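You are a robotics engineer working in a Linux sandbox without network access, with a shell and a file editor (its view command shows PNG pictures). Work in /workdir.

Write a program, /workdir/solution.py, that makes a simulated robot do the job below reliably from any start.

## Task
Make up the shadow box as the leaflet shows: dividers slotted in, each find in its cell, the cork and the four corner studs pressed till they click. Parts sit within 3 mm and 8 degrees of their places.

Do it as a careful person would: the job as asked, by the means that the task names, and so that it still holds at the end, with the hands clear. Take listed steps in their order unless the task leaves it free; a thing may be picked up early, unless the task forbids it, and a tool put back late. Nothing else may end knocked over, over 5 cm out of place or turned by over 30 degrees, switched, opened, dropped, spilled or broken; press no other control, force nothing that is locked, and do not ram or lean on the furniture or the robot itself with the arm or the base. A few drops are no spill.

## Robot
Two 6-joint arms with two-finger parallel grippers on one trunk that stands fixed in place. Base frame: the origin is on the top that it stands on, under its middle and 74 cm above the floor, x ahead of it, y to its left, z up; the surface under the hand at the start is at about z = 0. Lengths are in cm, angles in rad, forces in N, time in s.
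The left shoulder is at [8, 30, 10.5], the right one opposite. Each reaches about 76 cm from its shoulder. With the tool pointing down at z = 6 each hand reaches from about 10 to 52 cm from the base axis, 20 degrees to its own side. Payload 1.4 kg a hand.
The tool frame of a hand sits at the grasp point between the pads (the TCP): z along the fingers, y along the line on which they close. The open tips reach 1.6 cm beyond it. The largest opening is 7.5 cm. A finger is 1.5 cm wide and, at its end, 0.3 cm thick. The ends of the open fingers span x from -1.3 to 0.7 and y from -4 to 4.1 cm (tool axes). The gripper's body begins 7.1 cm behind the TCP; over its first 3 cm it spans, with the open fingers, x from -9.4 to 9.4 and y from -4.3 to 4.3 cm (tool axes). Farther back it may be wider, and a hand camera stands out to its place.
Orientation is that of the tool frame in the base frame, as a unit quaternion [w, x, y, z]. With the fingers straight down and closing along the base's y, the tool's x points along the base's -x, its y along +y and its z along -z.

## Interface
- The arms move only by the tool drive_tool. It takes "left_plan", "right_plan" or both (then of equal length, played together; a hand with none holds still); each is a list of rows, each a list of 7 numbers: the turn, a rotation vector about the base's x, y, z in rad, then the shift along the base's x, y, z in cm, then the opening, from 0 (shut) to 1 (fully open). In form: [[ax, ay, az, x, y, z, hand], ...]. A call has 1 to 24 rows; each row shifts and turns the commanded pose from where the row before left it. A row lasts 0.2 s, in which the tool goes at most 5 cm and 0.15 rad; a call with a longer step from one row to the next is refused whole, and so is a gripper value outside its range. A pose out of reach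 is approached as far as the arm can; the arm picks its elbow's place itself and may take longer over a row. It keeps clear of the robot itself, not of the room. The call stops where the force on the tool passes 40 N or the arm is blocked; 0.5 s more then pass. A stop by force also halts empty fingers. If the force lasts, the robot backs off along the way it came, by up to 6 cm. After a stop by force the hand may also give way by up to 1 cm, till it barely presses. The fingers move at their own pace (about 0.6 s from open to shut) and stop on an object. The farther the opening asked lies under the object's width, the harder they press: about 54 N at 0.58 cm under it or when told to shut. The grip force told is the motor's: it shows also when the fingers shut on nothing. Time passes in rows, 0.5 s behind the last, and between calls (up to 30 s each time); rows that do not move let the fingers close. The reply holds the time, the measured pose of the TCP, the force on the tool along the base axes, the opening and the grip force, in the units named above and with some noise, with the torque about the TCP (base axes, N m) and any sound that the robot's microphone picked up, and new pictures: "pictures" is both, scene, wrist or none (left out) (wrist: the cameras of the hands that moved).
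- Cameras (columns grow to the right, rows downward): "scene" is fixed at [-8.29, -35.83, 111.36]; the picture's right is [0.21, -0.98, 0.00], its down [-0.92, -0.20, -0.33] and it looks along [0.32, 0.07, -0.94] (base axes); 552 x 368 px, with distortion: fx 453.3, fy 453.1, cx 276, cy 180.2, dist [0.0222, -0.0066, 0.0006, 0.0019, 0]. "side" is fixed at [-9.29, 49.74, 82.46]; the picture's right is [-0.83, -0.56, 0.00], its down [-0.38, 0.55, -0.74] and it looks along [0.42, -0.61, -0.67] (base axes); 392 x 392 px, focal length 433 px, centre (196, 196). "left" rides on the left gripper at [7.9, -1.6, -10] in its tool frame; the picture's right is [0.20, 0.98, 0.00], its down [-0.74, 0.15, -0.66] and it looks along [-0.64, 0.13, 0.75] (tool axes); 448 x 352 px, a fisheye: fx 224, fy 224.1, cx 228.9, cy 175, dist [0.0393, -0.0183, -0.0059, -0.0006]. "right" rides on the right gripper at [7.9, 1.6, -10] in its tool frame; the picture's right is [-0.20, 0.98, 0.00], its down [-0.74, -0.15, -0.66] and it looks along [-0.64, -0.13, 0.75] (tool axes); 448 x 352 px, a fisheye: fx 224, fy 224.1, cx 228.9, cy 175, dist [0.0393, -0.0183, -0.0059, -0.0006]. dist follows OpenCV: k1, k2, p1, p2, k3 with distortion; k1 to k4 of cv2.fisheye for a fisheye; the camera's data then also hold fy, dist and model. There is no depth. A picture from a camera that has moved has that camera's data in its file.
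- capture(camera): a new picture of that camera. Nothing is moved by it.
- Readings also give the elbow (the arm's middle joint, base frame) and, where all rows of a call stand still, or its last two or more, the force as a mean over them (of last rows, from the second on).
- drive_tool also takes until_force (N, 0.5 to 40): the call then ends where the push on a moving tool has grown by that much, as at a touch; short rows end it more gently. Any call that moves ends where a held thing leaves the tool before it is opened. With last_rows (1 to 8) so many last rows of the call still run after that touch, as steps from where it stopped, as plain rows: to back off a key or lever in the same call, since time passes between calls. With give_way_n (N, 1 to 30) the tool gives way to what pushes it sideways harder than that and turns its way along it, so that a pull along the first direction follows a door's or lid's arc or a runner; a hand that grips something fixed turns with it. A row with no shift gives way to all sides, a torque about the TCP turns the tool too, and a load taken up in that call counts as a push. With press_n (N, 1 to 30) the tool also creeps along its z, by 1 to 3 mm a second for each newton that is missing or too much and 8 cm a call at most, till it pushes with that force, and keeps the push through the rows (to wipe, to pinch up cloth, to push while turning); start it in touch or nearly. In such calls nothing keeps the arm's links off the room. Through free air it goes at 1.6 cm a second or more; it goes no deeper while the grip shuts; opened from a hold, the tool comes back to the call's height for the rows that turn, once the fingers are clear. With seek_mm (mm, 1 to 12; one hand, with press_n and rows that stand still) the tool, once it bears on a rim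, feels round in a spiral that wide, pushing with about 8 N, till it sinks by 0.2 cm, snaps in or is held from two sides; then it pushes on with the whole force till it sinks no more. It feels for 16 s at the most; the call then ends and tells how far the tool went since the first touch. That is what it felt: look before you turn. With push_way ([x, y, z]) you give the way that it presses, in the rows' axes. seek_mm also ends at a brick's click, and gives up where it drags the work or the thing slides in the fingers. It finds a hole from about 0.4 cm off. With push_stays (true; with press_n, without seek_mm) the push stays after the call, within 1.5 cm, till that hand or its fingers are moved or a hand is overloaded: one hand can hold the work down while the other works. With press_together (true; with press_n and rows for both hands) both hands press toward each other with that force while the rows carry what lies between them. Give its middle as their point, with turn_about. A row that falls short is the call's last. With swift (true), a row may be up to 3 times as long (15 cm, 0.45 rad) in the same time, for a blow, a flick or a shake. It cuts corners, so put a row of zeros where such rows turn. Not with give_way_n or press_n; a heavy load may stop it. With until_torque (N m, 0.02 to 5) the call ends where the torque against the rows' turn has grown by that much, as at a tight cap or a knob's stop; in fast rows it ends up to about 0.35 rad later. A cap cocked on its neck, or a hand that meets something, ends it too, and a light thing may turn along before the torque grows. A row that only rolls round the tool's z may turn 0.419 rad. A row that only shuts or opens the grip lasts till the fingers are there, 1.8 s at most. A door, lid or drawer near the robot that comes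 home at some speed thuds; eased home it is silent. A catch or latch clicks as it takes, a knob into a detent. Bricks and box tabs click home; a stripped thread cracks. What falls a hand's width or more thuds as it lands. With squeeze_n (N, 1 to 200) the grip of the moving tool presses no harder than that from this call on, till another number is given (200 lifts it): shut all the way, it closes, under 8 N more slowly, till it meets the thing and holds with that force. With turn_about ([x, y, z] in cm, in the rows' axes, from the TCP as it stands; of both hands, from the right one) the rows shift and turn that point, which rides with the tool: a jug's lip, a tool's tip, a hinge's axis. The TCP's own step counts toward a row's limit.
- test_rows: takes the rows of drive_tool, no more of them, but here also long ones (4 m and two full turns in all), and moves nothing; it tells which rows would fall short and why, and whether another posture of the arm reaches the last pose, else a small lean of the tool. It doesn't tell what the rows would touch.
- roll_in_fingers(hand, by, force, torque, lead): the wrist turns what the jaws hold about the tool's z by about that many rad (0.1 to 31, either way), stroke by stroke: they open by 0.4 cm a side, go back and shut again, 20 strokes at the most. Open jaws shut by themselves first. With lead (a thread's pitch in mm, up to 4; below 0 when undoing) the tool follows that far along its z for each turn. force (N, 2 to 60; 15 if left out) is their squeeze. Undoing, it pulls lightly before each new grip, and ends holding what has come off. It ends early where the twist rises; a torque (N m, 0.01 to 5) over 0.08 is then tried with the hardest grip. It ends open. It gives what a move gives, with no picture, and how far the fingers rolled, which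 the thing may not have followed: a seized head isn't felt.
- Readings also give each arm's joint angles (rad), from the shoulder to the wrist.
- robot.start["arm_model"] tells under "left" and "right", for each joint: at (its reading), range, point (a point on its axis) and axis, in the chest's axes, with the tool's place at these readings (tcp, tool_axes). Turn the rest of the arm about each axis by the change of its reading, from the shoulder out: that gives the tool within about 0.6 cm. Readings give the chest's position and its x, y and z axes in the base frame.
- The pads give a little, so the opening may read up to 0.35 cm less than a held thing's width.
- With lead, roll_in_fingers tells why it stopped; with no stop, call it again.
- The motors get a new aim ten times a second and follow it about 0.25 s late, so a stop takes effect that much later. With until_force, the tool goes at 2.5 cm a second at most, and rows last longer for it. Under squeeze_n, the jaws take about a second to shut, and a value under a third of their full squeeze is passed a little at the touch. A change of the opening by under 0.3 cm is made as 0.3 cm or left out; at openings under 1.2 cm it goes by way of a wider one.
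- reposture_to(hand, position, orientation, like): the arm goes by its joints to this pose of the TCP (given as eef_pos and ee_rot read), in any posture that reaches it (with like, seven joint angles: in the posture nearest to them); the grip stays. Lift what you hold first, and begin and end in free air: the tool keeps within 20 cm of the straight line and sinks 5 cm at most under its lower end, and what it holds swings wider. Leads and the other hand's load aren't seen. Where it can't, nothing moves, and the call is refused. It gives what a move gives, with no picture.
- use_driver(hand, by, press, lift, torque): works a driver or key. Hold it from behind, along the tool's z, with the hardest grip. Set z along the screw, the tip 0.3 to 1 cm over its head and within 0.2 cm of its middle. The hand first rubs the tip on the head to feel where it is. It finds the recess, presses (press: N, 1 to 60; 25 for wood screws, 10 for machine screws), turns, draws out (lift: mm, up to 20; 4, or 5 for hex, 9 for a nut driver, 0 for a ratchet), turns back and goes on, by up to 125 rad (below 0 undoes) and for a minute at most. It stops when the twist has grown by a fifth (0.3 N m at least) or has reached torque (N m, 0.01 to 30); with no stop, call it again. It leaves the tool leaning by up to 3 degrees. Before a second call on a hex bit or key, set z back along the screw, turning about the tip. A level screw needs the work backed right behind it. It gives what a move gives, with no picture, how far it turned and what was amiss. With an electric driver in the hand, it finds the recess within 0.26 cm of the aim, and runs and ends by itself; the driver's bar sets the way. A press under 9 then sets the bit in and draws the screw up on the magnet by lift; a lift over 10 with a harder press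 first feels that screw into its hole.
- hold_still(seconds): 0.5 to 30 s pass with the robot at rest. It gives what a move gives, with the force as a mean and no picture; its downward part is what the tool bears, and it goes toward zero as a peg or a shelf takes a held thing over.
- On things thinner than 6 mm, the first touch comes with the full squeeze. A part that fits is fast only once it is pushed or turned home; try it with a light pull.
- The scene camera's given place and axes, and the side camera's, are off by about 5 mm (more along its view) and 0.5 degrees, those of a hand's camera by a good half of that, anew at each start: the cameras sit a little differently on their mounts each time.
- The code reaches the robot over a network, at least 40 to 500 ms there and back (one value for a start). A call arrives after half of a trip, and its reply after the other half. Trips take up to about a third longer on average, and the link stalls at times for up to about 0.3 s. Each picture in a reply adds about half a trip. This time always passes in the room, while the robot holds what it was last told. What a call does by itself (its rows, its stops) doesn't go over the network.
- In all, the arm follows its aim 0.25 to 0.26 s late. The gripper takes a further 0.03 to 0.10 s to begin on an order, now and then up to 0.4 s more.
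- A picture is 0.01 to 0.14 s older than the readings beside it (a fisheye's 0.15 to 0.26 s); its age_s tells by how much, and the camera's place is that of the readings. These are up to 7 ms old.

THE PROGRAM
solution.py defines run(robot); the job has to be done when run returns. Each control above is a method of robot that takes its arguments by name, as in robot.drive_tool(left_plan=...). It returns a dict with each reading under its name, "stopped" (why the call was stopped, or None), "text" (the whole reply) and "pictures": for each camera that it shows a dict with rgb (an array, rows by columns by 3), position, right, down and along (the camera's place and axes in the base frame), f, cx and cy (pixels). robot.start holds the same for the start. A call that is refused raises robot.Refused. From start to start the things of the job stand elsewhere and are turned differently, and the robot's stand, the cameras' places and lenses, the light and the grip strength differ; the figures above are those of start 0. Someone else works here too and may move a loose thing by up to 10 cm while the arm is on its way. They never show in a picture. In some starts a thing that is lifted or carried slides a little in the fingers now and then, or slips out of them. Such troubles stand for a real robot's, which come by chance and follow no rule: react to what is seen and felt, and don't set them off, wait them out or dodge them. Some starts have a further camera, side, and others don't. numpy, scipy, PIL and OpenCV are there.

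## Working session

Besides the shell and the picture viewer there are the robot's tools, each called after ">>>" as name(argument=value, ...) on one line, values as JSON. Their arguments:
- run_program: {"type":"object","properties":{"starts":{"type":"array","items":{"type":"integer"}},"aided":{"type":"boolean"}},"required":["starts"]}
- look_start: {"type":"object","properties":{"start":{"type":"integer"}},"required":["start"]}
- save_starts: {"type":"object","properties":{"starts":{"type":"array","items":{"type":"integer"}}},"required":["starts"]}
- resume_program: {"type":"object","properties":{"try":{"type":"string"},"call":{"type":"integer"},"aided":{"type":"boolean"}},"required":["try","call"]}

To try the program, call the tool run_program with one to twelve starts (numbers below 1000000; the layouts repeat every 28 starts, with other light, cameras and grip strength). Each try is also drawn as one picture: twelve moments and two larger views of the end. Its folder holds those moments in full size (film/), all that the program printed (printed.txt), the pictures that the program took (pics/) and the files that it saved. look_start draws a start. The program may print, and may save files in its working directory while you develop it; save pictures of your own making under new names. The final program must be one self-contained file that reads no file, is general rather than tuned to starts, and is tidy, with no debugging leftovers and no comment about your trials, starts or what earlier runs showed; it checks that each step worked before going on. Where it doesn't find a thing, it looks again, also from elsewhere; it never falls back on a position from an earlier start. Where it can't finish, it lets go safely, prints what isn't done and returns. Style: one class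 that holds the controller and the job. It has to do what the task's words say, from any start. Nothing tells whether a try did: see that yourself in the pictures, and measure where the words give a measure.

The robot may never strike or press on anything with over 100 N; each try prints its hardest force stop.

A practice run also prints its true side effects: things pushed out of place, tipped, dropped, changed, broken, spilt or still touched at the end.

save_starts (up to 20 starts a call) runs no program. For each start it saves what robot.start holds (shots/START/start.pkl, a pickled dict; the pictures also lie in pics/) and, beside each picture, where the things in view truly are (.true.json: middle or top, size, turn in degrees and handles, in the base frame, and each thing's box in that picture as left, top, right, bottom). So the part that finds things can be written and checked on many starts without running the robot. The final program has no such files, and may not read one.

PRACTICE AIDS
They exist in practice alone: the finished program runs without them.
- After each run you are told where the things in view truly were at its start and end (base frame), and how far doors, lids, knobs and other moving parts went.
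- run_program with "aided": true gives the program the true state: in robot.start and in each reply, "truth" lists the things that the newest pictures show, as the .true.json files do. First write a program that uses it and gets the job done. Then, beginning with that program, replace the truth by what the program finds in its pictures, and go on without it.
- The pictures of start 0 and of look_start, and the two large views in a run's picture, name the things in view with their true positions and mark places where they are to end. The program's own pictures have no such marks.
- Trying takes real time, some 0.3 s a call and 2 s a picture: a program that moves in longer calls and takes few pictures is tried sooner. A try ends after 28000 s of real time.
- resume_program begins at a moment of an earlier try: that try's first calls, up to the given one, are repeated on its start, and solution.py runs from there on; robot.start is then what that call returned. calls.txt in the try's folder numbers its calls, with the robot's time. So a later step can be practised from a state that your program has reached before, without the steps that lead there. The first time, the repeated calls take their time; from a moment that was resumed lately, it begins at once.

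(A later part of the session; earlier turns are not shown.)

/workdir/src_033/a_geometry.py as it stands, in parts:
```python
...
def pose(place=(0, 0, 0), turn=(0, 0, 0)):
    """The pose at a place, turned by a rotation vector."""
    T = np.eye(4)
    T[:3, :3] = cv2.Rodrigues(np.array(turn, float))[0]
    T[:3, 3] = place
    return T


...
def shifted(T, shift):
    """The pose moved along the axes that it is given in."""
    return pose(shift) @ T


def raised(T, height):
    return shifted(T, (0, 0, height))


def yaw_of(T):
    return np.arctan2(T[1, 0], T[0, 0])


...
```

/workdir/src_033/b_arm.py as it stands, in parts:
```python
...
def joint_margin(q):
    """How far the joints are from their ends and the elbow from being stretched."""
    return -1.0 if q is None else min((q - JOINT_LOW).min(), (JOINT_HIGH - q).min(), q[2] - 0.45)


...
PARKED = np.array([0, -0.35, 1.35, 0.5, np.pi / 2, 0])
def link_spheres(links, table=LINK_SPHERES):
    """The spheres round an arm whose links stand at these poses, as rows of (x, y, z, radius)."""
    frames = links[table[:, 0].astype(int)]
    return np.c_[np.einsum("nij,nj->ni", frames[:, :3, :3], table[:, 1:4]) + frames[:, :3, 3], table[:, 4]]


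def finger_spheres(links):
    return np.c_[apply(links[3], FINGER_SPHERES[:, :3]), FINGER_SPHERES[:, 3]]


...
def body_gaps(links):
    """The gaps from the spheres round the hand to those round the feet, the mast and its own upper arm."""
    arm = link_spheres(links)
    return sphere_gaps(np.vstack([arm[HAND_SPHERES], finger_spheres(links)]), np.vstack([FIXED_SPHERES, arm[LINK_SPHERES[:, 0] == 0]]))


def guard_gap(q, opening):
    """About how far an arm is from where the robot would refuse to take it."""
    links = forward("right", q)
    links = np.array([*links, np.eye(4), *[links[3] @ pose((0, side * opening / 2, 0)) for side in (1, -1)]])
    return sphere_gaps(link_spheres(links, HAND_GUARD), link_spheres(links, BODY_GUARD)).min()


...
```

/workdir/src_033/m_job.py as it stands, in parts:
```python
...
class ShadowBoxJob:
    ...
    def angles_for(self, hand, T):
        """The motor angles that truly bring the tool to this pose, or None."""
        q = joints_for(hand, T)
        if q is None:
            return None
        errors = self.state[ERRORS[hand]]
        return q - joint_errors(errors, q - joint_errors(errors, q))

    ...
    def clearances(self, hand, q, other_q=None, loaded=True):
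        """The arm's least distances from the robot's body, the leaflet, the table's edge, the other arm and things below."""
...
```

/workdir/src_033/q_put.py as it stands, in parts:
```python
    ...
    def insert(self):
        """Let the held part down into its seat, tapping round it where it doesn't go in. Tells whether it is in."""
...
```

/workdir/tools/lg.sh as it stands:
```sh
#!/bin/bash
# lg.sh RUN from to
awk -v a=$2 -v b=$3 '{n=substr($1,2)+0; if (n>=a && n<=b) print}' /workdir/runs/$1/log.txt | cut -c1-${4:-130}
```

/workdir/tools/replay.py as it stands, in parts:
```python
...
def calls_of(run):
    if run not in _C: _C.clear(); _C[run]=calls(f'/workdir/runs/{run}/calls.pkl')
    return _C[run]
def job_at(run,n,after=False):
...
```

```bash
cd /workdir; cat src/b_arm.py; cat > /tmp/w/t20.py <<'E'
import sys; sys.path.insert(0,'/workdir/tools')
from replay import *
np.set_printoptions(precision=2,suppress=True,linewidth=150)
run='033_start165'; job=job_at(run,428); C=calls_of(run); job.reply=C[427][2] if 'time' in C[427][2] else C[426][2]
part=[p for p in job.parts if p.kind.name=='mask'][0]; print(part.pose[:3,3],yaw_of(part.pose)/DEG)
job.stances={}
for g in GRIPS['mask']:
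    for h in ('left',):
        T=part.pose@g.pose
        low=job.angles_for(h,raised(T,-0.3))
        if low is None: continue
        m=joint_margin(low)
        print('w',g.width,'lean %.0f'%(np.arcsin(g.pose[0,2])/DEG),'yaw %.0f'%(yaw_of(T)/DEG),'margin %.2f'%m,'gap %.2f'%guard_gap(low,g.width+1.3),low, job.clearances(h,low,PARKED,loaded=False))
E
python /tmp/w/t20.py | head -80
```

```text
# ------------------------------------------------------------------------------------------------ arm

SHOULDER = {"left": np.array([6, 30, 10.5]), "right": np.array([6, -30, 10.5])}
MIRROR = {"left": np.diag([1.0, -1, 1, 1]), "right": np.eye(4)}
JOINT_LOW = np.array([-2.583, -1.536, 0.035, -1.536, 0.035, -2.059])
JOINT_HIGH = np.array([3.019, 2.059, 3.054, 1.536, 3.107, 2.059])
JOINT_STIFFNESS = np.array([8000, 8000, 6500, 750, 1000, 1000])  # N cm per rad
UPPER_ARM, FOREARM, WRIST = 26.4, np.array([-6, 0, 24.5]), 7.4
TCP_FROM_WRIST = np.array([4.4, 0, 16.63])
CAMERA_MOUNT = pose_from_axes((7.88, 1.63, -10), [(-0.203, 0.9792, 0), (-0.7384, -0.153, -0.6568),
                                                  (-0.6431, -0.1334, 0.754)])
CAMERA = {"right": CAMERA_MOUNT, "left": MIRROR["left"] @ CAMERA_MOUNT @ np.diag([-1.0, 1, 1, 1])}
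FULL_OPENING = 7.5
TIP = 1.6  # how far the fingertips reach beyond the TCP
QUARTER_TURN = pose(turn=(-np.pi / 2, 0, 0))


def forward(hand, q):
    """The poses of the upper arm, the forearm, the wrist and the tool at these joint angles."""
    upper = pose(turn=(0, 0, q[0])) @ pose((2, 0, 0), (0, q[1], 0))
    fore = upper @ pose((0, 0, UPPER_ARM), (0, q[2], 0))
    wrist = fore @ pose(FOREARM, (0, q[3], 0))
    tool = wrist @ pose((0, 0, WRIST), (q[4], 0, 0)) @ pose(turn=(0, q[5], 0)) @ QUARTER_TURN @ pose(TCP_FROM_WRIST)
    return pose(SHOULDER[hand]) @ MIRROR[hand] @ np.array([upper, fore, wrist, tool]) @ MIRROR[hand]


def joints_for(hand, T):
    """The joint angles that give this tool pose, or None where it is too far."""
    T = MIRROR[hand] @ shifted(T, -SHOULDER[hand]) @ MIRROR[hand]
    wrist = apply(T, -TCP_FROM_WRIST)
    azimuth = np.arctan2(wrist[1], wrist[0])
    T = pose(turn=(0, 0, -azimuth)) @ T
    pitch, swing = np.arctan2(T[0, 2], T[2, 2]) % (2 * np.pi), np.arccos(np.clip(T[1, 2], -1, 1))
    roll = (pose(turn=(0, pitch, 0)) @ pose(turn=(swing, 0, 0))).T[:3, :3] @ T[:3, 0]
    out, up = np.hypot(*wrist[:2]) - 2 - WRIST * np.sin(pitch), wrist[2] - WRIST * np.cos(pitch)
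    length = norm(FOREARM)
    cosine = (out ** 2 + up ** 2 - UPPER_ARM ** 2 - length ** 2) / (2 * UPPER_ARM * length)
    if abs(cosine) > 1:
        return None
    bend = np.arccos(cosine)
    shoulder = np.arctan2(out, up) - np.arctan2(length * np.sin(bend), UPPER_ARM + length * cosine)
    elbow = bend - np.arctan2(FOREARM[0], FOREARM[2])
    return np.array([azimuth, shoulder, elbow, pitch - shoulder - elbow, swing, np.arctan2(-roll[2], roll[0])])


def joint_margin(q):
    """How far the joints are from their ends and the elbow from being stretched."""
    return -1.0 if q is None else min((q - JOINT_LOW).min(), (JOINT_HIGH - q).min(), q[2] - 0.45)


def joint_errors(errors, q):
    """How far the links stand from the motors' readings: six offsets and four sags under gravity."""
    upper, fore, hand = np.sin(np.cumsum(q[1:4]))
    return errors[:6] + [0, errors[6] * upper + errors[7] * fore, errors[8] * fore, errors[9] * hand, 0, 0]


def finger_points(opening, sections):
    """Corners of both fingers in the tool's axes; a section is (z, back x, thickness)."""
    return np.array([[[(x, side * (opening / 2 + y), z) for x in (0.66, back) for y in (0, thickness)]
                      for z, back, thickness in sections] for side in (-1, 1)])


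FINGER_SECTIONS = [(1.6, -0.5, 0.27), (0.7, -1.25, 0.39), (-0.3, -2.1, 0.56), (-1.25, -3.0, 0.73), (-3.2, -4.7, 1.55),
                   (-5.3, -6.4, 2.45), (-7.2, -8.0, 2.45)]
TIP_CORNERS = np.array([(0.63, 0, TIP), (-0.5, 0, TIP), (-3.0, 0, -1.25)])
# Spheres round the links: (index in forward(), x, y, z, radius).
LINK_SPHERES = np.array([(0, 0, 0, 3, 4.5), (0, 0, 0, 8, 4), (0, 0, 0, 13, 4), (0, 0, 0, 19, 4.2), (0, 0, 0, 26.4, 5),
                         (1, -6, 0, 3, 4.8), (1, -6, 0, 11, 3.8), (1, -6, 0, 18, 3.8),
                         (2, 0, 0, 0, 4.2), (2, 0, 0, 7.4, 4), (2, -6, 0, 7.7, 3.3), (3, -4.4, 0, -12, 3.5), (3, 3.5, 0, -11.5, 1.5),
                         *[(3, 9.2, y, -11.8, 1.8) for y in (-1.7, 1.7)],
                         *[(3, x, y, -8.2, 2.4) for x in (-7.4, -1) for y in (-2.6, 2.6)]])
HAND_SPHERES = LINK_SPHERES[:, 0] >= 2
FINGER_SPHERES = np.array([(x, y, z, radius) for y in (-1.7, 1.7) for x, z, radius in ((0, 0.3, 1.2), (-0.8, -3.2, 2.5), (-4, -5.2, 2.8))])
# The arms' feet and the mast: (x, y, z, radius).
FIXED_SPHERES = np.array([*[(6, y, z, 4.8) for y in (-30, 30) for z in (2, 6.5, 11)], (0, 0, 1, 5.8), (0, 0, 6, 4.7),
                          *[(-0.37 * (z - 8), 0, z, 2.8) for z in range(12, 64, 4)]])
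# The wider spheres by which the robot keeps its right hand clear of itself; 4 is the base, 5 and 6 are the fingers.
HAND_GUARD = np.array([
    *[(index, x, side * y, z, radius) for side, index in ((1, 5), (-1, 6)) for x, y, z, radius in (
        (-0.3, -0.05, 0.7, 2.3), (0, 0.85, -3.2, 2.3), (-4.4, -0.05, -5.7, 4.1), (0.1, 2.15, -5.9, 2), (-8.9, 2.25, -6.4, 1.8))],
    *[(3, x, side * y, -7.7, radius) for side in (1, -1) for x, y, radius in ((-0.7, 3.4, 2.2), (-7.6, 2.5, 3.2))],
    (3, 9.8, 1.6, -11.8, 1.6), (3, 9.2, 3.1, -11.4, 1.4), (3, 7.5, 1.3, -11.4, 2), (3, -4.6, 0, -13.2, 4.3),
    (2, 0.9, 0, 7.8, 3.6), (2, -6.4, 0, 6.7, 4.8), (2, 0.7, 0, -1.2, 4.3)])
BODY_GUARD = np.array([
    *[(4, x, side * y, z, radius) for side in (1, -1) for x, y, z, radius in (
        (6.4, 22.7, 4.3, 2.8), (5.9, 29.7, 4.7, 3.4), (6, 36.8, 4.3, 3.1), (6.1, 30, 10.2, 5.3))],
    (4, 0.3, 0, 3.5, 3.8), (4, 0, 0, 8.7, 2.2), (4, -1.3, 0, 13.7, 1.1), (4, -2.9, 0, 17.3, 1.7),
    *[(4, -0.37 * (z - 8), 0, z, 2.7) for z in range(22, 64, 4)],
    (0, 0, 0, 2.4, 3.7), (0, 0, 0, 4.9, 3.7), *[(0, 0, 0, z, 3) for z in (8.5, 13, 18, 23)]])
PARKED = np.array([0, -0.35, 1.35, 0.5, np.pi / 2, 0])


def link_spheres(links, table=LINK_SPHERES):
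    """The spheres round an arm whose links stand at these poses, as rows of (x, y, z, radius)."""
    frames = links[table[:, 0].astype(int)]
    return np.c_[np.einsum("nij,nj->ni", frames[:, :3, :3], table[:, 1:4]) + frames[:, :3, 3], table[:, 4]]


def finger_spheres(links):
    return np.c_[apply(links[3], FINGER_SPHERES[:, :3]), FINGER_SPHERES[:, 3]]


def sphere_gaps(some, others):
    return norm(some[:, None, :3] - others[:, :3], axis=2) - some[:, 3:] - others[:, 3]


def body_gaps(links):
    """The gaps from the spheres round the hand to those round the feet, the mast and its own upper arm."""
    arm = link_spheres(links)
    return sphere_gaps(np.vstack([arm[HAND_SPHERES], finger_spheres(links)]), np.vstack([FIXED_SPHERES, arm[LINK_SPHERES[:, 0] == 0]]))


def guard_gap(q, opening):
    """About how far an arm is from where the robot would refuse to take it."""
    links = forward("right", q)
    links = np.array([*links, np.eye(4), *[links[3] @ pose((0, side * opening / 2, 0)) for side in (1, -1)]])
    return sphere_gaps(link_spheres(links, HAND_GUARD), link_spheres(links, BODY_GUARD)).min()


def finger_cloud(opening):
    """Points all over the lower part of both fingers, in the tool's axes."""
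    sections = np.array(FINGER_SECTIONS)[::-1].T
    z = TIP - np.array([0, 0.3, 0.6, 1, 1.4, 1.9, 2.4, 3, 3.7, 4.5])
    x = np.linspace(0.66, np.interp(z, sections[0], sections[1]), 7)
    y = opening / 2 + np.outer([0, 1], np.interp(z, sections[0], sections[2]))
    return np.stack(np.broadcast_arrays(x[:, None], np.r_[y, -y], z), -1).reshape(-1, 3)


[ 5.21 16.55  0.  ] -24.570811856565523
w 3.1 lean 0 yaw 65 margin 0.55 gap -2.80 [ 1.7  -0.26  2.5   0.95  1.54 -0.21] [-1.3  35.3  15.26 28.15  6.  ]
w 3.1 lean 0 yaw -115 margin -0.63 gap -3.25 [ 1.46 -0.67  2.71  1.16  1.54  2.69] [-0.97 35.08 15.04 30.01  6.  ]
w 3.1 lean 0 yaw 65 margin 0.45 gap -4.44 [ 1.64 -0.47  2.61  0.89  1.49 -0.26] [-3.01 35.32 15.94 30.9   6.  ]
w 3.1 lean -0 yaw 65 margin 0.50 gap -1.31 [ 1.74 -0.06  2.39  1.04  1.58 -0.17] [-0.6  35.35 14.66 25.72  6.  ]
w 3.1 lean 0 yaw -115 margin -0.76 gap -2.02 [ 1.58 -0.46  2.6   1.22  1.61  2.82] [ 0.43 35.44 15.   28.33  6.  ]
w 3.1 lean -0 yaw -115 margin -0.45 gap -4.24 [ 1.27 -0.88  2.8   1.14  1.43  2.51] [-2.12 33.98 10.44 32.02  6.  ]
w 3.1 lean 0 yaw 65 margin 0.35 gap -6.06 [ 1.56 -0.69  2.7   0.86  1.4  -0.33] [-3.07 34.93 16.33 33.85  6.  ]
w 3.1 lean -0 yaw 65 margin 0.41 gap -3.85 [ 1.76  0.12  2.29  1.13  1.61 -0.13] [-3.58 35.37 14.2  23.82  0.92]
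w 3.1 lean 0 yaw -115 margin -0.85 gap -0.77 [ 1.66 -0.26  2.49  1.3   1.65  2.91] [-1.33 35.49 14.29 27.08  6.  ]
w 3.1 lean -0 yaw -115 margin -0.16 gap -5.02 [ 0.96 -1.03  2.88  1.16  1.25  2.22] [-3.37 32.88  4.38 34.24  3.6 ]
w 3.1 lean 0 yaw 65 margin 0.26 gap -4.20 [ 1.42 -0.91  2.79  0.86  1.28 -0.42] [-3.06 33.58 12.8  35.62  6.  ]
w 3.1 lean -0 yaw 65 margin 0.31 gap -4.71 [ 1.78  0.29  2.19  1.23  1.64 -0.1 ] [-4.45 35.31 12.96 22.7  -0.8 ]
w 3.1 lean 0 yaw -115 margin -0.92 gap -1.22 [ 1.71 -0.06  2.38  1.39  1.67  2.98] [-3.75 35.53 13.73 26.35  6.  ]
w 3.1 lean -0 yaw -115 margin 0.10 gap -5.53 [ 0.57 -1.03  2.96  1.18  1.03  1.83] [-3.47 31.81  0.47 36.44  2.22]
w 4.5 lean 0 yaw 155 margin 0.48 gap -2.89 [ 1.34 -0.37  2.57  0.99  1.54  1.01] [ 4.39 32.9  12.24 30.49  6.  ]
w 4.5 lean -0 yaw -25 margin 0.40 gap -3.52 [ 1.93 -0.52  2.65  1.07  1.54 -1.55] [ 3.14 34.05 13.09 34.28  6.  ]
w 4.5 lean 10 yaw 155 margin 0.44 gap -3.14 [ 1.52 -0.49  2.61  1.    1.7   1.18] [ 3.69 34.83 10.4  31.62  6.  ]
w 4.5 lean -10 yaw 155 margin 0.52 gap -2.47 [ 1.21 -0.22  2.52  1.02  1.42  0.86] [ 5.06 31.1  14.34 29.86  6.  ]
w 4.5 lean -10 yaw -25 margin 0.27 gap -3.10 [ 1.69 -0.48  2.61  1.12  1.38 -1.79] [ 2.79 31.61 14.6  32.8   6.  ]
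w 4.5 lean 10 yaw -25 margin 0.38 gap -3.79 [ 2.16 -0.48  2.67  1.04  1.71 -1.32] [ 3.18 35.93  9.87 35.01  6.  ]
w 3.1 lean 0 yaw 65 margin 0.20 gap -2.66 [ 1.25 -1.09  2.86  0.9   1.12 -0.54] [-2.49 32.49  8.63 37.1   3.09]
w 3.1 lean -0 yaw 65 margin 0.24 gap -5.56 [ 1.79  0.42  2.14  1.3   1.66 -0.08] [-5.56 35.11 12.25 21.37 -0.97]
w 3.1 lean 0 yaw -115 margin -0.96 gap -2.89 [1.74 0.09 2.29 1.46 1.69 3.02] [-4.49 35.54 13.42 25.99 -0.72]
w 3.1 lean -0 yaw -115 margin 0.04 gap -5.55 [ 0.34 -0.89  3.02  1.13  0.88  1.55] [-3.86 30.51  1.46 37.93  0.66]
w 4.5 lean 20 yaw 155 margin 0.42 gap -3.24 [ 1.74 -0.55  2.64  1.02  1.88  1.39] [ 3.2  36.2   8.84 33.28  6.  ]
w 4.5 lean -20 yaw 155 margin 0.48 gap -2.01 [ 1.11 -0.05  2.46  1.06  1.32  0.74] [ 5.23 29.42 16.59 29.7   3.6 ]
w 4.5 lean -20 yaw -25 margin 0.03 gap -2.60 [ 1.48 -0.38  2.56  1.19  1.24 -2.03] [ 2.84 29.24 16.28 31.32  6.  ]
w 4.5 lean 20 yaw -25 margin 0.38 gap -3.94 [ 2.36 -0.36  2.68  1.01  1.87 -1.1 ] [ 3.04 35.95  6.62 35.93  3.6 ]
w 3.1 lean 0 yaw 65 margin 0.57 gap -2.46 [ 1.71 -0.23  2.49  0.95  1.54 -0.2 ] [-0.91 35.5  15.03 27.7   6.  ]
w 3.1 lean 0 yaw 65 margin 0.53 gap -3.25 [ 1.69 -0.28  2.52  0.96  1.54 -0.22] [-1.66 35.1  15.49 28.6   6.  ]
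w 3.1 lean 0 yaw -115 margin -0.61 gap -3.58 [ 1.43 -0.7   2.72  1.18  1.54  2.66] [-1.46 34.88 14.43 30.48  6.  ]
w 3.1 lean 0 yaw -115 margin -0.66 gap -2.99 [ 1.49 -0.64  2.7   1.14  1.54  2.72] [-0.47 35.26 15.6  29.54  6.  ]
w 3.1 lean 0 yaw 65 margin 0.46 gap -4.05 [ 1.65 -0.44  2.59  0.88  1.49 -0.25] [-2.74 35.52 15.72 30.42  6.  ]
w 3.1 lean 0 yaw 65 margin 0.44 gap -4.75 [ 1.63 -0.49  2.62  0.91  1.48 -0.27] [-3.22 35.12 16.17 31.39  6.  ]
w 3.1 lean -0 yaw 65 margin 0.50 gap -1.33 [ 1.74 -0.04  2.37  1.04  1.58 -0.16] [-1.13 35.55 14.43 25.28  6.  ]
w 3.1 lean -0 yaw 65 margin 0.50 gap -1.69 [ 1.73 -0.08  2.41  1.04  1.58 -0.17] [-0.06 35.15 14.89 26.15  6.  ]
w 3.1 lean 0 yaw -115 margin -0.74 gap -2.30 [ 1.56 -0.49  2.62  1.23  1.61  2.8 ] [-0.09 35.24 15.23 28.8   6.  ]
w 3.1 lean 0 yaw -115 margin -0.78 gap -1.70 [ 1.6  -0.44  2.59  1.21  1.61  2.83] [ 0.93 35.64 14.77 27.87  6.  ]
w 3.1 lean -0 yaw -115 margin -0.40 gap -4.31 [ 1.22 -0.91  2.81  1.17  1.42  2.46] [-2.56 33.83  9.42 32.5   6.  ]
w 3.1 lean -0 yaw -115 margin -0.49 gap -4.08 [ 1.31 -0.85  2.8   1.12  1.44  2.55] [-1.65 34.14 11.39 31.54  6.  ]
w 3.1 lean 0 yaw 65 margin 0.15 gap -2.80 [ 1.04 -1.2   2.9   0.96  0.94 -0.7 ] [-2.32 31.55  4.18 38.4   1.24]
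w 3.1 lean 0 yaw -115 margin -0.99 gap -3.28 [1.76 0.22 2.22 1.54 1.69 3.05] [-4.98 35.54 13.25 23.68 -2.58]
w 4.5 lean 30 yaw 155 margin 0.41 gap -3.19 [ 1.99 -0.52  2.65  1.08  2.07  1.65] [ 3.   36.28  7.63 35.51  6.  ]
w 4.5 lean -30 yaw 155 margin 0.42 gap -1.63 [1.04 0.12 2.39 1.11 1.24 0.64] [ 5.59 27.53 18.81 30.    2.42]
w 4.5 lean -30 yaw -25 margin -0.18 gap -2.03 [ 1.31 -0.23  2.5   1.27  1.14 -2.24] [ 3.3  27.02 18.01 30.57  6.  ]
w 4.5 lean 30 yaw -25 margin 0.38 gap -3.95 [ 2.5  -0.19  2.67  1.    1.99 -0.92] [ 2.87 35.83  4.26 36.95  2.42]
w 3.1 lean 0 yaw 65 margin 0.36 gap -6.03 [ 1.58 -0.66  2.69  0.84  1.41 -0.31] [-3.05 35.03 16.49 33.35  6.  ]
w 3.1 lean 0 yaw 65 margin 0.34 gap -5.72 [ 1.54 -0.72  2.71  0.88  1.4  -0.35] [-3.01 34.84 15.88 34.34  6.  ]
w 3.1 lean -0 yaw 65 margin 0.40 gap -4.32 [ 1.77  0.14  2.27  1.13  1.61 -0.13] [-4.04 35.57 13.96 23.4   0.62]
w 3.1 lean -0 yaw 65 margin 0.41 gap -3.34 [ 1.76  0.1   2.31  1.13  1.62 -0.14] [-3.09 35.17 14.43 24.24  1.28]
w 3.1 lean 0 yaw -115 margin -0.84 gap -1.11 [ 1.65 -0.28  2.51  1.3   1.65  2.9 ] [-0.92 35.3  14.52 27.53  6.  ]
w 3.1 lean 0 yaw -115 margin -0.86 gap -0.40 [ 1.67 -0.23  2.48  1.29  1.65  2.92] [-1.72 35.69 14.06 26.63  6.  ]
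w 3.1 lean -0 yaw -115 margin -0.07 gap -4.96 [ 0.87 -1.04  2.88  1.19  1.23  2.13] [-3.79 32.74  3.21 34.72  3.6 ]
w 3.1 lean -0 yaw -115 margin -0.24 gap -4.96 [ 1.04 -1.02  2.88  1.12  1.26  2.3 ] [-2.91 33.02  5.59 33.75  3.6 ]
w 4.5 lean 38 yaw 155 margin 0.17 gap -3.06 [ 2.17 -0.43  2.64  1.14  2.19  1.88] [ 2.96 36.32  6.95 36.32  3.28]
w 4.5 lean -38 yaw 155 margin 0.38 gap -1.58 [1.01 0.26 2.36 1.16 1.18 0.57] [ 5.09 25.41 20.31 30.14  0.86]
w 4.5 lean -38 yaw -25 margin -0.34 gap -1.63 [ 1.2  -0.09  2.44  1.34  1.09 -2.4 ] [ 3.91 25.41 18.83 30.45  3.28]
w 4.5 lean 38 yaw -25 margin 0.39 gap -3.90 [ 2.56 -0.04  2.67  0.98  2.08 -0.8 ] [ 2.79 35.44  3.27 37.69  0.86]
w 3.1 lean 0 yaw 65 margin 0.26 gap -4.17 [ 1.45 -0.89  2.79  0.83  1.29 -0.4 ] [-3.24 33.66 13.49 35.12  6.  ]
w 3.1 lean 0 yaw 65 margin 0.26 gap -4.15 [ 1.39 -0.94  2.8   0.89  1.26 -0.45] [-2.8  33.5  12.04 36.12  6.  ]
w 3.1 lean -0 yaw 65 margin 0.30 gap -4.51 [ 1.79  0.31  2.17  1.23  1.64 -0.1 ] [-4.48 35.5  12.72 22.29 -1.24]
w 3.1 lean -0 yaw 65 margin 0.32 gap -4.78 [ 1.78  0.28  2.22  1.22  1.64 -0.1 ] [-4.25 35.11 13.21 23.11 -0.31]
w 3.1 lean 0 yaw -115 margin -0.91 gap -0.82 [ 1.7  -0.08  2.4   1.39  1.68  2.97] [-3.24 35.33 13.96 26.79  6.  ]
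w 3.1 lean 0 yaw -115 margin -0.92 gap -1.57 [ 1.72 -0.04  2.36  1.39  1.67  2.98] [-4.23 35.73 13.5  25.91  6.  ]
w 3.1 lean -0 yaw -115 margin 0.10 gap -5.46 [ 0.46 -0.99  2.95  1.21  1.02  1.7 ] [-3.81 31.69  0.38 36.94  2.22]
w 3.1 lean -0 yaw -115 margin 0.09 gap -5.46 [ 0.68 -1.06  2.96  1.14  1.04  1.95] [-3.1  31.95  0.94 35.95  2.22]
w 4.5 lean 0 yaw 155 margin 0.49 gap -2.70 [ 1.32 -0.35  2.56  0.99  1.54  0.98] [ 4.68 32.47 12.74 30.36  6.  ]
w 4.5 lean 0 yaw 155 margin 0.47 gap -2.96 [ 1.37 -0.38  2.58  1.    1.54  1.03] [ 4.13 33.34 11.74 30.63  6.  ]
w 4.5 lean -0 yaw -25 margin 0.40 gap -3.82 [ 1.97 -0.52  2.65  1.07  1.54 -1.51] [ 3.27 34.48 12.59 34.44  6.  ]
w 4.5 lean -0 yaw -25 margin 0.40 gap -3.13 [ 1.89 -0.52  2.65  1.07  1.54 -1.59] [ 3.03 33.62 13.59 34.13  6.  ]
w 4.5 lean 10 yaw 155 margin 0.45 gap -3.07 [ 1.49 -0.48  2.61  0.98  1.7   1.14] [ 3.91 34.4  10.9  31.41  6.  ]
w 4.5 lean 10 yaw 155 margin 0.44 gap -3.06 [ 1.56 -0.5   2.62  1.01  1.7   1.21] [ 3.48 35.26  9.9  31.86  6.  ]
w 4.5 lean -10 yaw 155 margin 0.52 gap -2.19 [ 1.19 -0.2   2.5   1.02  1.42  0.84] [ 4.97 30.67 14.84 29.8   6.  ]
w 4.5 lean -10 yaw 155 margin 0.52 gap -2.67 [ 1.23 -0.23  2.53  1.02  1.41  0.88] [ 4.94 31.54 13.84 29.94  6.  ]
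w 4.5 lean -10 yaw -25 margin 0.31 gap -3.47 [ 1.73 -0.49  2.61  1.12  1.37 -1.75] [ 2.85 32.04 14.1  33.14  6.  ]
w 4.5 lean -10 yaw -25 margin 0.23 gap -2.68 [ 1.65 -0.47  2.6   1.12  1.38 -1.83] [ 2.76 31.18 15.1  32.48  6.  ]
w 4.5 lean 10 yaw -25 margin 0.39 gap -3.95 [ 2.2  -0.47  2.67  1.04  1.71 -1.27] [ 3.07 36.36  9.17 35.19  6.  ]
w 4.5 lean 10 yaw -25 margin 0.38 gap -3.49 [ 2.12 -0.49  2.68  1.03  1.72 -1.36] [ 3.29 35.5  10.58 34.83  6.  ]
w 3.1 lean -0 yaw 65 margin 0.23 gap -5.04 [ 1.79  0.44  2.11  1.31  1.65 -0.08] [-5.3  35.31 12.   20.95 -1.51]
```

```bash
cd /workdir; tools/lg.sh 033_start165 376 396 150; sed -i "s/for h in ('left',):/for h in ('right',):/; s/        m=joint_margin(low)/        m=joint_margin(low)\n        if m<-0.1: continue/" /tmp/w/t20.py; python /tmp/w/t20.py | head -50
```

```text
#376 t800  settle True n 2 err [0.04 0.05 0.00] miss [-0.04 -0.05 0.52] -1
#377 t802  glide lower_to  err [0.03 -0.02 0.46] F [1 -1 5] miss [-0.05 0.03 0.01] -2
#378 t803  glide ease  err [0.01 0.02 0.04] F [2 -2 2] miss [-0.05 0.01 0.05] -0
#379 t803  box share 0.87 n 253 [0.02 0.01 -0.01] [0 1 -0]
#379 t803  held merit 0.96 [-0.00 0.00 -0.00] [4 0 -1]  miss [-0.04 -0.02 0.06] -1
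#379 t803 insert True miss [-0.04 -0.02 0.06] -1
#380 t805  glide ease  err [-0.01 0.01 -0.01] F [-0 -0 1] 
#382 t808  glide rise  err [-0.17 0.11 -0.36] F [-0 -0 -1] 
#382 t808  box share 0.90 n 306 [-0.04 -0.06 0.03] [-1 2 -1]
#382 t808 SEATED domino rating 0.95 share 0.95 n 94 [0.01 0.03 -0.01] [7 -7 -2]
#382 t808 PLAN mask right lean 38  cost 4.5 w3.1/5.1 lead 0 gap 2.4 from [12 10] to [36 15] 
#387 t822  measure mask 0.78 [-0.14 0.33 0.17 -0.01]
#388 t825  settle True n 1 err [0.02 0.02 0.33] 
#389 t827  glide feel_table  err [0.03 0.06 0.66] F [-0 -3 4] 
#389 t827  table 0.11
#392 t834  settle True n 3 err [0.05 -0.01 -0.05] 
#393 t837  close False 0.0 8.8 
#395 t840  glide rise  err [-0.03 -0.11 -0.84] F [0 -0 -3] 
#395 t840 pick False
#395 t840 PLAN mask right lean 38  cost 6.5 w3.1/5.1 lead 0 gap 2.0 from [12 11] to [36 15] 
[ 5.21 16.55  0.  ] -24.570811856565523
w 3.1 lean 0 yaw -115 margin 0.13 gap -2.53 [1.56 1.04 0.69 1.41 1.54 0.38] [-0.97 35.08 15.84 -4.01  6.  ]
w 3.1 lean 0 yaw -115 margin 0.48 gap -1.25 [1.59 0.79 1.13 1.06 1.62 0.4 ] [ 0.43 35.44 15.   -1.45  6.  ]
w 3.1 lean 0 yaw -115 margin 0.76 gap -0.01 [1.62 0.62 1.43 0.77 1.7  0.41] [-1.33 35.49 14.29  1.77  6.  ]
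w 3.1 lean 0 yaw -115 margin 1.04 gap -0.03 [1.65 0.49 1.68 0.5  1.79 0.41] [-3.75 35.53 13.73  3.72  6.  ]
w 4.5 lean 0 yaw 155 margin 0.16 gap -1.93 [1.51 0.74 1.25 1.16 1.54 1.9 ] [ 3.87 32.9  12.24  1.76  6.  ]
w 4.5 lean -0 yaw -25 margin 0.23 gap -2.18 [ 1.68  0.93  0.91  1.31  1.54 -1.08] [ 2.17 34.05 13.09 -1.06  6.  ]
w 4.5 lean 10 yaw 155 margin 0.09 gap -1.98 [1.57 0.81 1.09 1.31 1.7  1.97] [ 2.46 34.83 10.4  -0.2   6.  ]
w 4.5 lean -10 yaw 155 margin 0.22 gap -1.74 [1.45 0.69 1.37 1.03 1.38 1.84] [ 5.06 31.1  14.34  3.69  6.  ]
w 4.5 lean -10 yaw -25 margin 0.38 gap -1.92 [ 1.62  0.81  1.1   1.15  1.39 -1.13] [ 2.56 31.61 14.6  -1.17  6.  ]
w 4.5 lean 10 yaw -25 margin 0.02 gap -2.32 [ 1.73  1.1   0.62  1.52  1.69 -1.02] [ 2.66 35.93 11.79  0.6   6.  ]
w 3.1 lean 0 yaw -115 margin 1.20 gap -1.30 [1.68 0.41 1.86 0.27 1.86 0.4 ] [-4.49 35.54 13.42  5.33 -0.72]
w 4.5 lean 20 yaw 155 margin 0.01 gap -1.92 [1.63 0.93 0.88 1.5  1.85 2.05] [ 1.63 36.2   8.84 -1.17  6.  ]
w 4.5 lean -20 yaw 155 margin 0.27 gap -1.48 [1.39 0.67 1.47 0.92 1.2  1.79] [ 5.23 29.42 16.59  4.03  3.6 ]
w 4.5 lean -20 yaw -25 margin 0.51 gap -1.57 [ 1.56  0.73  1.25  1.02  1.22 -1.17] [ 2.84 29.24 16.28  0.29  6.  ]
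w 3.1 lean 0 yaw -115 margin 0.08 gap -2.84 [1.56 1.09 0.6  1.45 1.54 0.38] [-1.46 34.88 16.07 -4.34  6.  ]
w 3.1 lean 0 yaw -115 margin 0.17 gap -2.17 [1.57 1.   0.77 1.37 1.54 0.39] [-0.47 35.26 15.61 -3.64  6.  ]
w 3.1 lean 0 yaw -115 margin 0.46 gap -1.62 [1.58 0.82 1.08 1.08 1.62 0.4 ] [-0.09 35.24 15.23 -1.92  6.  ]
w 3.1 lean 0 yaw -115 margin 0.49 gap -0.86 [1.59 0.77 1.17 1.04 1.62 0.41] [ 0.93 35.64 14.77 -0.97  6.  ]
w 3.1 lean 0 yaw -115 margin 1.06 gap -1.55 [1.71 0.36 2.   0.07 1.93 0.38] [-4.98 35.54 13.25  6.74 -2.58]
w 4.5 lean -30 yaw 155 margin 0.30 gap -1.27 [1.34 0.67 1.54 0.82 1.03 1.75] [ 5.77 28.   18.81  4.45  2.42]
w 4.5 lean -30 yaw -25 margin 0.63 gap -1.17 [ 1.5   0.67  1.37  0.91  1.05 -1.21] [ 3.3  27.02 18.09  2.64  6.  ]
w 3.1 lean 0 yaw -115 margin 0.75 gap -0.41 [1.61 0.64 1.4  0.78 1.7  0.41] [-0.92 35.3  14.52  1.26  6.  ]
w 3.1 lean 0 yaw -115 margin 0.78 gap 0.42 [1.62 0.6  1.46 0.76 1.7  0.42] [-1.72 35.69 14.06  2.28  6.  ]
w 4.5 lean -38 yaw 155 margin 0.32 gap -1.32 [1.31 0.69 1.59 0.73 0.89 1.74] [ 5.69 27.26 20.29  4.86  0.86]
w 4.5 lean -38 yaw -25 margin 0.71 gap -0.84 [ 1.44  0.64  1.45  0.82  0.91 -1.24] [ 3.91 25.41 19.57  3.15  3.28]
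w 3.1 lean 0 yaw -115 margin 1.03 gap 0.14 [1.65 0.51 1.65 0.5  1.78 0.41] [-3.24 35.33 13.96  3.18  6.  ]
w 3.1 lean 0 yaw -115 margin 1.05 gap -0.14 [1.66 0.48 1.7  0.49 1.79 0.42] [-4.23 35.73 13.5   4.27  6.  ]
w 4.5 lean 0 yaw 155 margin 0.17 gap -1.79 [1.5  0.73 1.26 1.15 1.54 1.89] [ 4.23 32.47 12.74  2.11  6.  ]
w 4.5 lean 0 yaw 155 margin 0.15 gap -1.99 [1.52 0.75 1.23 1.16 1.54 1.91] [ 3.53 33.34 11.74  1.42  6.  ]
w 4.5 lean -0 yaw -25 margin 0.21 gap -2.29 [ 1.69  0.95  0.87  1.32  1.54 -1.07] [ 2.35 34.48 12.59 -0.87  6.  ]
w 4.5 lean -0 yaw -25 margin 0.24 gap -1.98 [ 1.67  0.91  0.94  1.29  1.54 -1.09] [ 2.02 33.62 13.59 -1.2   6.  ]
w 4.5 lean 10 yaw 155 margin 0.10 gap -1.95 [1.56 0.8  1.11 1.3  1.7  1.96] [ 2.68 34.4  10.9   0.13  6.  ]
w 4.5 lean 10 yaw 155 margin 0.08 gap -1.92 [1.58 0.83 1.07 1.32 1.7  1.98] [ 2.28 35.26  9.9  -0.49  6.  ]
w 4.5 lean -10 yaw 155 margin 0.23 gap -1.50 [1.44 0.68 1.38 1.03 1.38 1.83] [ 4.97 30.67 14.84  4.15  6.  ]
w 4.5 lean -10 yaw 155 margin 0.21 gap -1.90 [1.46 0.7  1.36 1.03 1.38 1.85] [ 4.94 31.54 13.84  3.24  6.  ]
w 4.5 lean -10 yaw -25 margin 0.37 gap -2.13 [ 1.63  0.82  1.07  1.16  1.39 -1.12] [ 2.55 32.04 14.1  -1.26  6.  ]
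w 4.5 lean -10 yaw -25 margin 0.39 gap -1.63 [ 1.61  0.8   1.12  1.15  1.39 -1.14] [ 2.6  31.18 15.1  -1.03  6.  ]
w 4.5 lean 10 yaw -25 margin -0.02 gap -2.31 [ 1.74  1.14  0.55  1.55  1.69 -1.01] [ 3.   36.36 11.29  0.96  6.  ]
w 4.5 lean 10 yaw -25 margin 0.05 gap -2.22 [ 1.72  1.07  0.68  1.49  1.69 -1.03] [ 2.34 35.5  12.29  0.26  6.  ]
w 4.5 lean -45 yaw -25 margin 0.75 gap -0.54 [ 1.4   0.62  1.52  0.75  0.79 -1.26] [ 4.57 24.15 19.99  3.72  1.42]
w 4.5 lean 20 yaw 155 margin 0.02 gap -2.00 [1.62 0.91 0.91 1.48 1.85 2.04] [ 1.65 35.77  9.34 -1.09  6.  ]
w 4.5 lean 20 yaw 155 margin 0.00 gap -1.76 [1.64 0.95 0.84 1.52 1.85 2.06] [ 1.64 36.63  8.34 -1.19  6.  ]
w 4.5 lean -20 yaw 155 margin 0.28 gap -1.17 [1.38 0.67 1.47 0.92 1.2  1.78] [ 5.26 28.99 17.09  4.1   3.6 ]
w 4.5 lean -20 yaw 155 margin 0.25 gap -1.73 [1.4  0.67 1.46 0.92 1.21 1.8 ] [ 5.23 29.85 16.09  3.99  3.6 ]
w 4.5 lean -20 yaw -25 margin 0.51 gap -1.87 [ 1.57  0.73  1.23  1.03  1.23 -1.16] [ 2.8  29.67 15.78 -0.04  6.  ]
w 4.5 lean -20 yaw -25 margin 0.51 gap -1.22 [ 1.55  0.72  1.26  1.02  1.22 -1.18] [ 2.92 28.8  16.78  0.64  6.  ]
w 4.5 lean -30 yaw 155 margin 0.32 gap -0.92 [1.33 0.67 1.54 0.82 1.03 1.74] [ 5.91 27.56 19.31  4.56  2.42]
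w 4.5 lean -30 yaw 155 margin 0.29 gap -1.58 [1.35 0.68 1.54 0.81 1.03 1.77] [ 5.53 28.43 18.31  4.29  2.42]
w 4.5 lean -30 yaw -25 margin 0.63 gap -1.54 [ 1.51  0.67  1.36  0.91  1.06 -1.2 ] [ 3.15 27.45 17.59  2.18  6.  ]
```

```bash
cd /workdir; cat > /tmp/w/t21.py <<'E'
import sys; sys.path.insert(0,'/workdir/tools')
from replay import *
np.set_printoptions(precision=2,suppress=True,linewidth=150)
run='033_start165'; job=job_at(run,428); C=calls_of(run); job.reply=C[427][2] if 'time' in C[427][2] else C[426][2]
part=[p for p in job.parts if p.kind.name=='mask'][0]
for g in GRIPS['mask']:
    h='right'
    T=part.pose@g.pose
    low=job.angles_for(h,raised(T,-0.3))
    if joint_margin(low)<0.04: continue
    gg=guard_gap(low,g.width+0.8)
    if gg<-0.5: continue
    links=job.links(h,low); G=body_gaps(links); i,j=np.unravel_index(G.argmin(),G.shape)
    arm=link_spheres(links); S=np.vstack([arm[HAND_SPHERES], finger_spheres(links)])
    print('w',g.width,'tilt %.0f'%(np.arccos(-T[2,2])/DEG),'gap %.2f'%gg,'phys %.2f'%G.min(),i,S[i],FIXED_SPHERES[j], [ '%.2f'%guard_gap(job.angles_for(h,shifted(T,(l*T[1,1],-l*T[0,1],6.2))),g.width+0.8) for l in (0,3,-3) if job.angles_for(h,shifted(T,(l*T[1,1],-l*T[0,1],6.2))) is not None])
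E
python /tmp/w/t21.py; ls runs/033_start165/film | head -20; ls shots | head -40
```

```text
w 3.1 tilt 20 gap -0.06 phys -1.33 5 [1.18 3.65 9.46 1.8 ] [0.  0.  6.  4.7] ['0.86', '0.22', '-1.56']
w 3.1 tilt 30 gap -0.03 phys -3.75 5 [0.63 2.44 7.12 1.8 ] [0.  0.  6.  4.7] ['0.32', '0.26', '-0.66']
w 3.1 tilt 20 gap -0.47 phys -0.92 5 [1.41 4.15 9.46 1.8 ] [0.  0.  6.  4.7] ['1.38', '-0.17', '-1.23']
w 3.1 tilt 20 gap 0.37 phys -1.72 5 [0.95 3.15 9.46 1.8 ] [0.  0.  6.  4.7] ['0.35', '0.64', '-1.75']
w 3.1 tilt 30 gap 0.14 phys -3.24 5 [0.85 2.94 7.12 1.8 ] [0.  0.  6.  4.7] ['0.70', '-0.13', '-0.36']
w 3.1 tilt 30 gap -0.14 phys -4.23 5 [0.4  1.94 7.12 1.8 ] [0.  0.  6.  4.7] ['-0.01', '0.68', '-0.86']
w 4.5 tilt 45 gap -0.38 phys 4.57 7 [ 7.43 18.4  12.41  2.4 ] [ 6.  30.  11.   4.8] ['0.41', '0.87', '1.45']
00_0s.png
01_41s.png
02_81s.png
03_109s.png
04_188s.png
05_263s.png
06_371s.png
07_511s.png
08_702s.png
09_825s.png
10_968s.png
11_1129s.png
0
1
10
11
12
13
14
15
16
17
18
19
2
20
21
22
23
24
25
26
27
3
4
5
6
7
8
9
```

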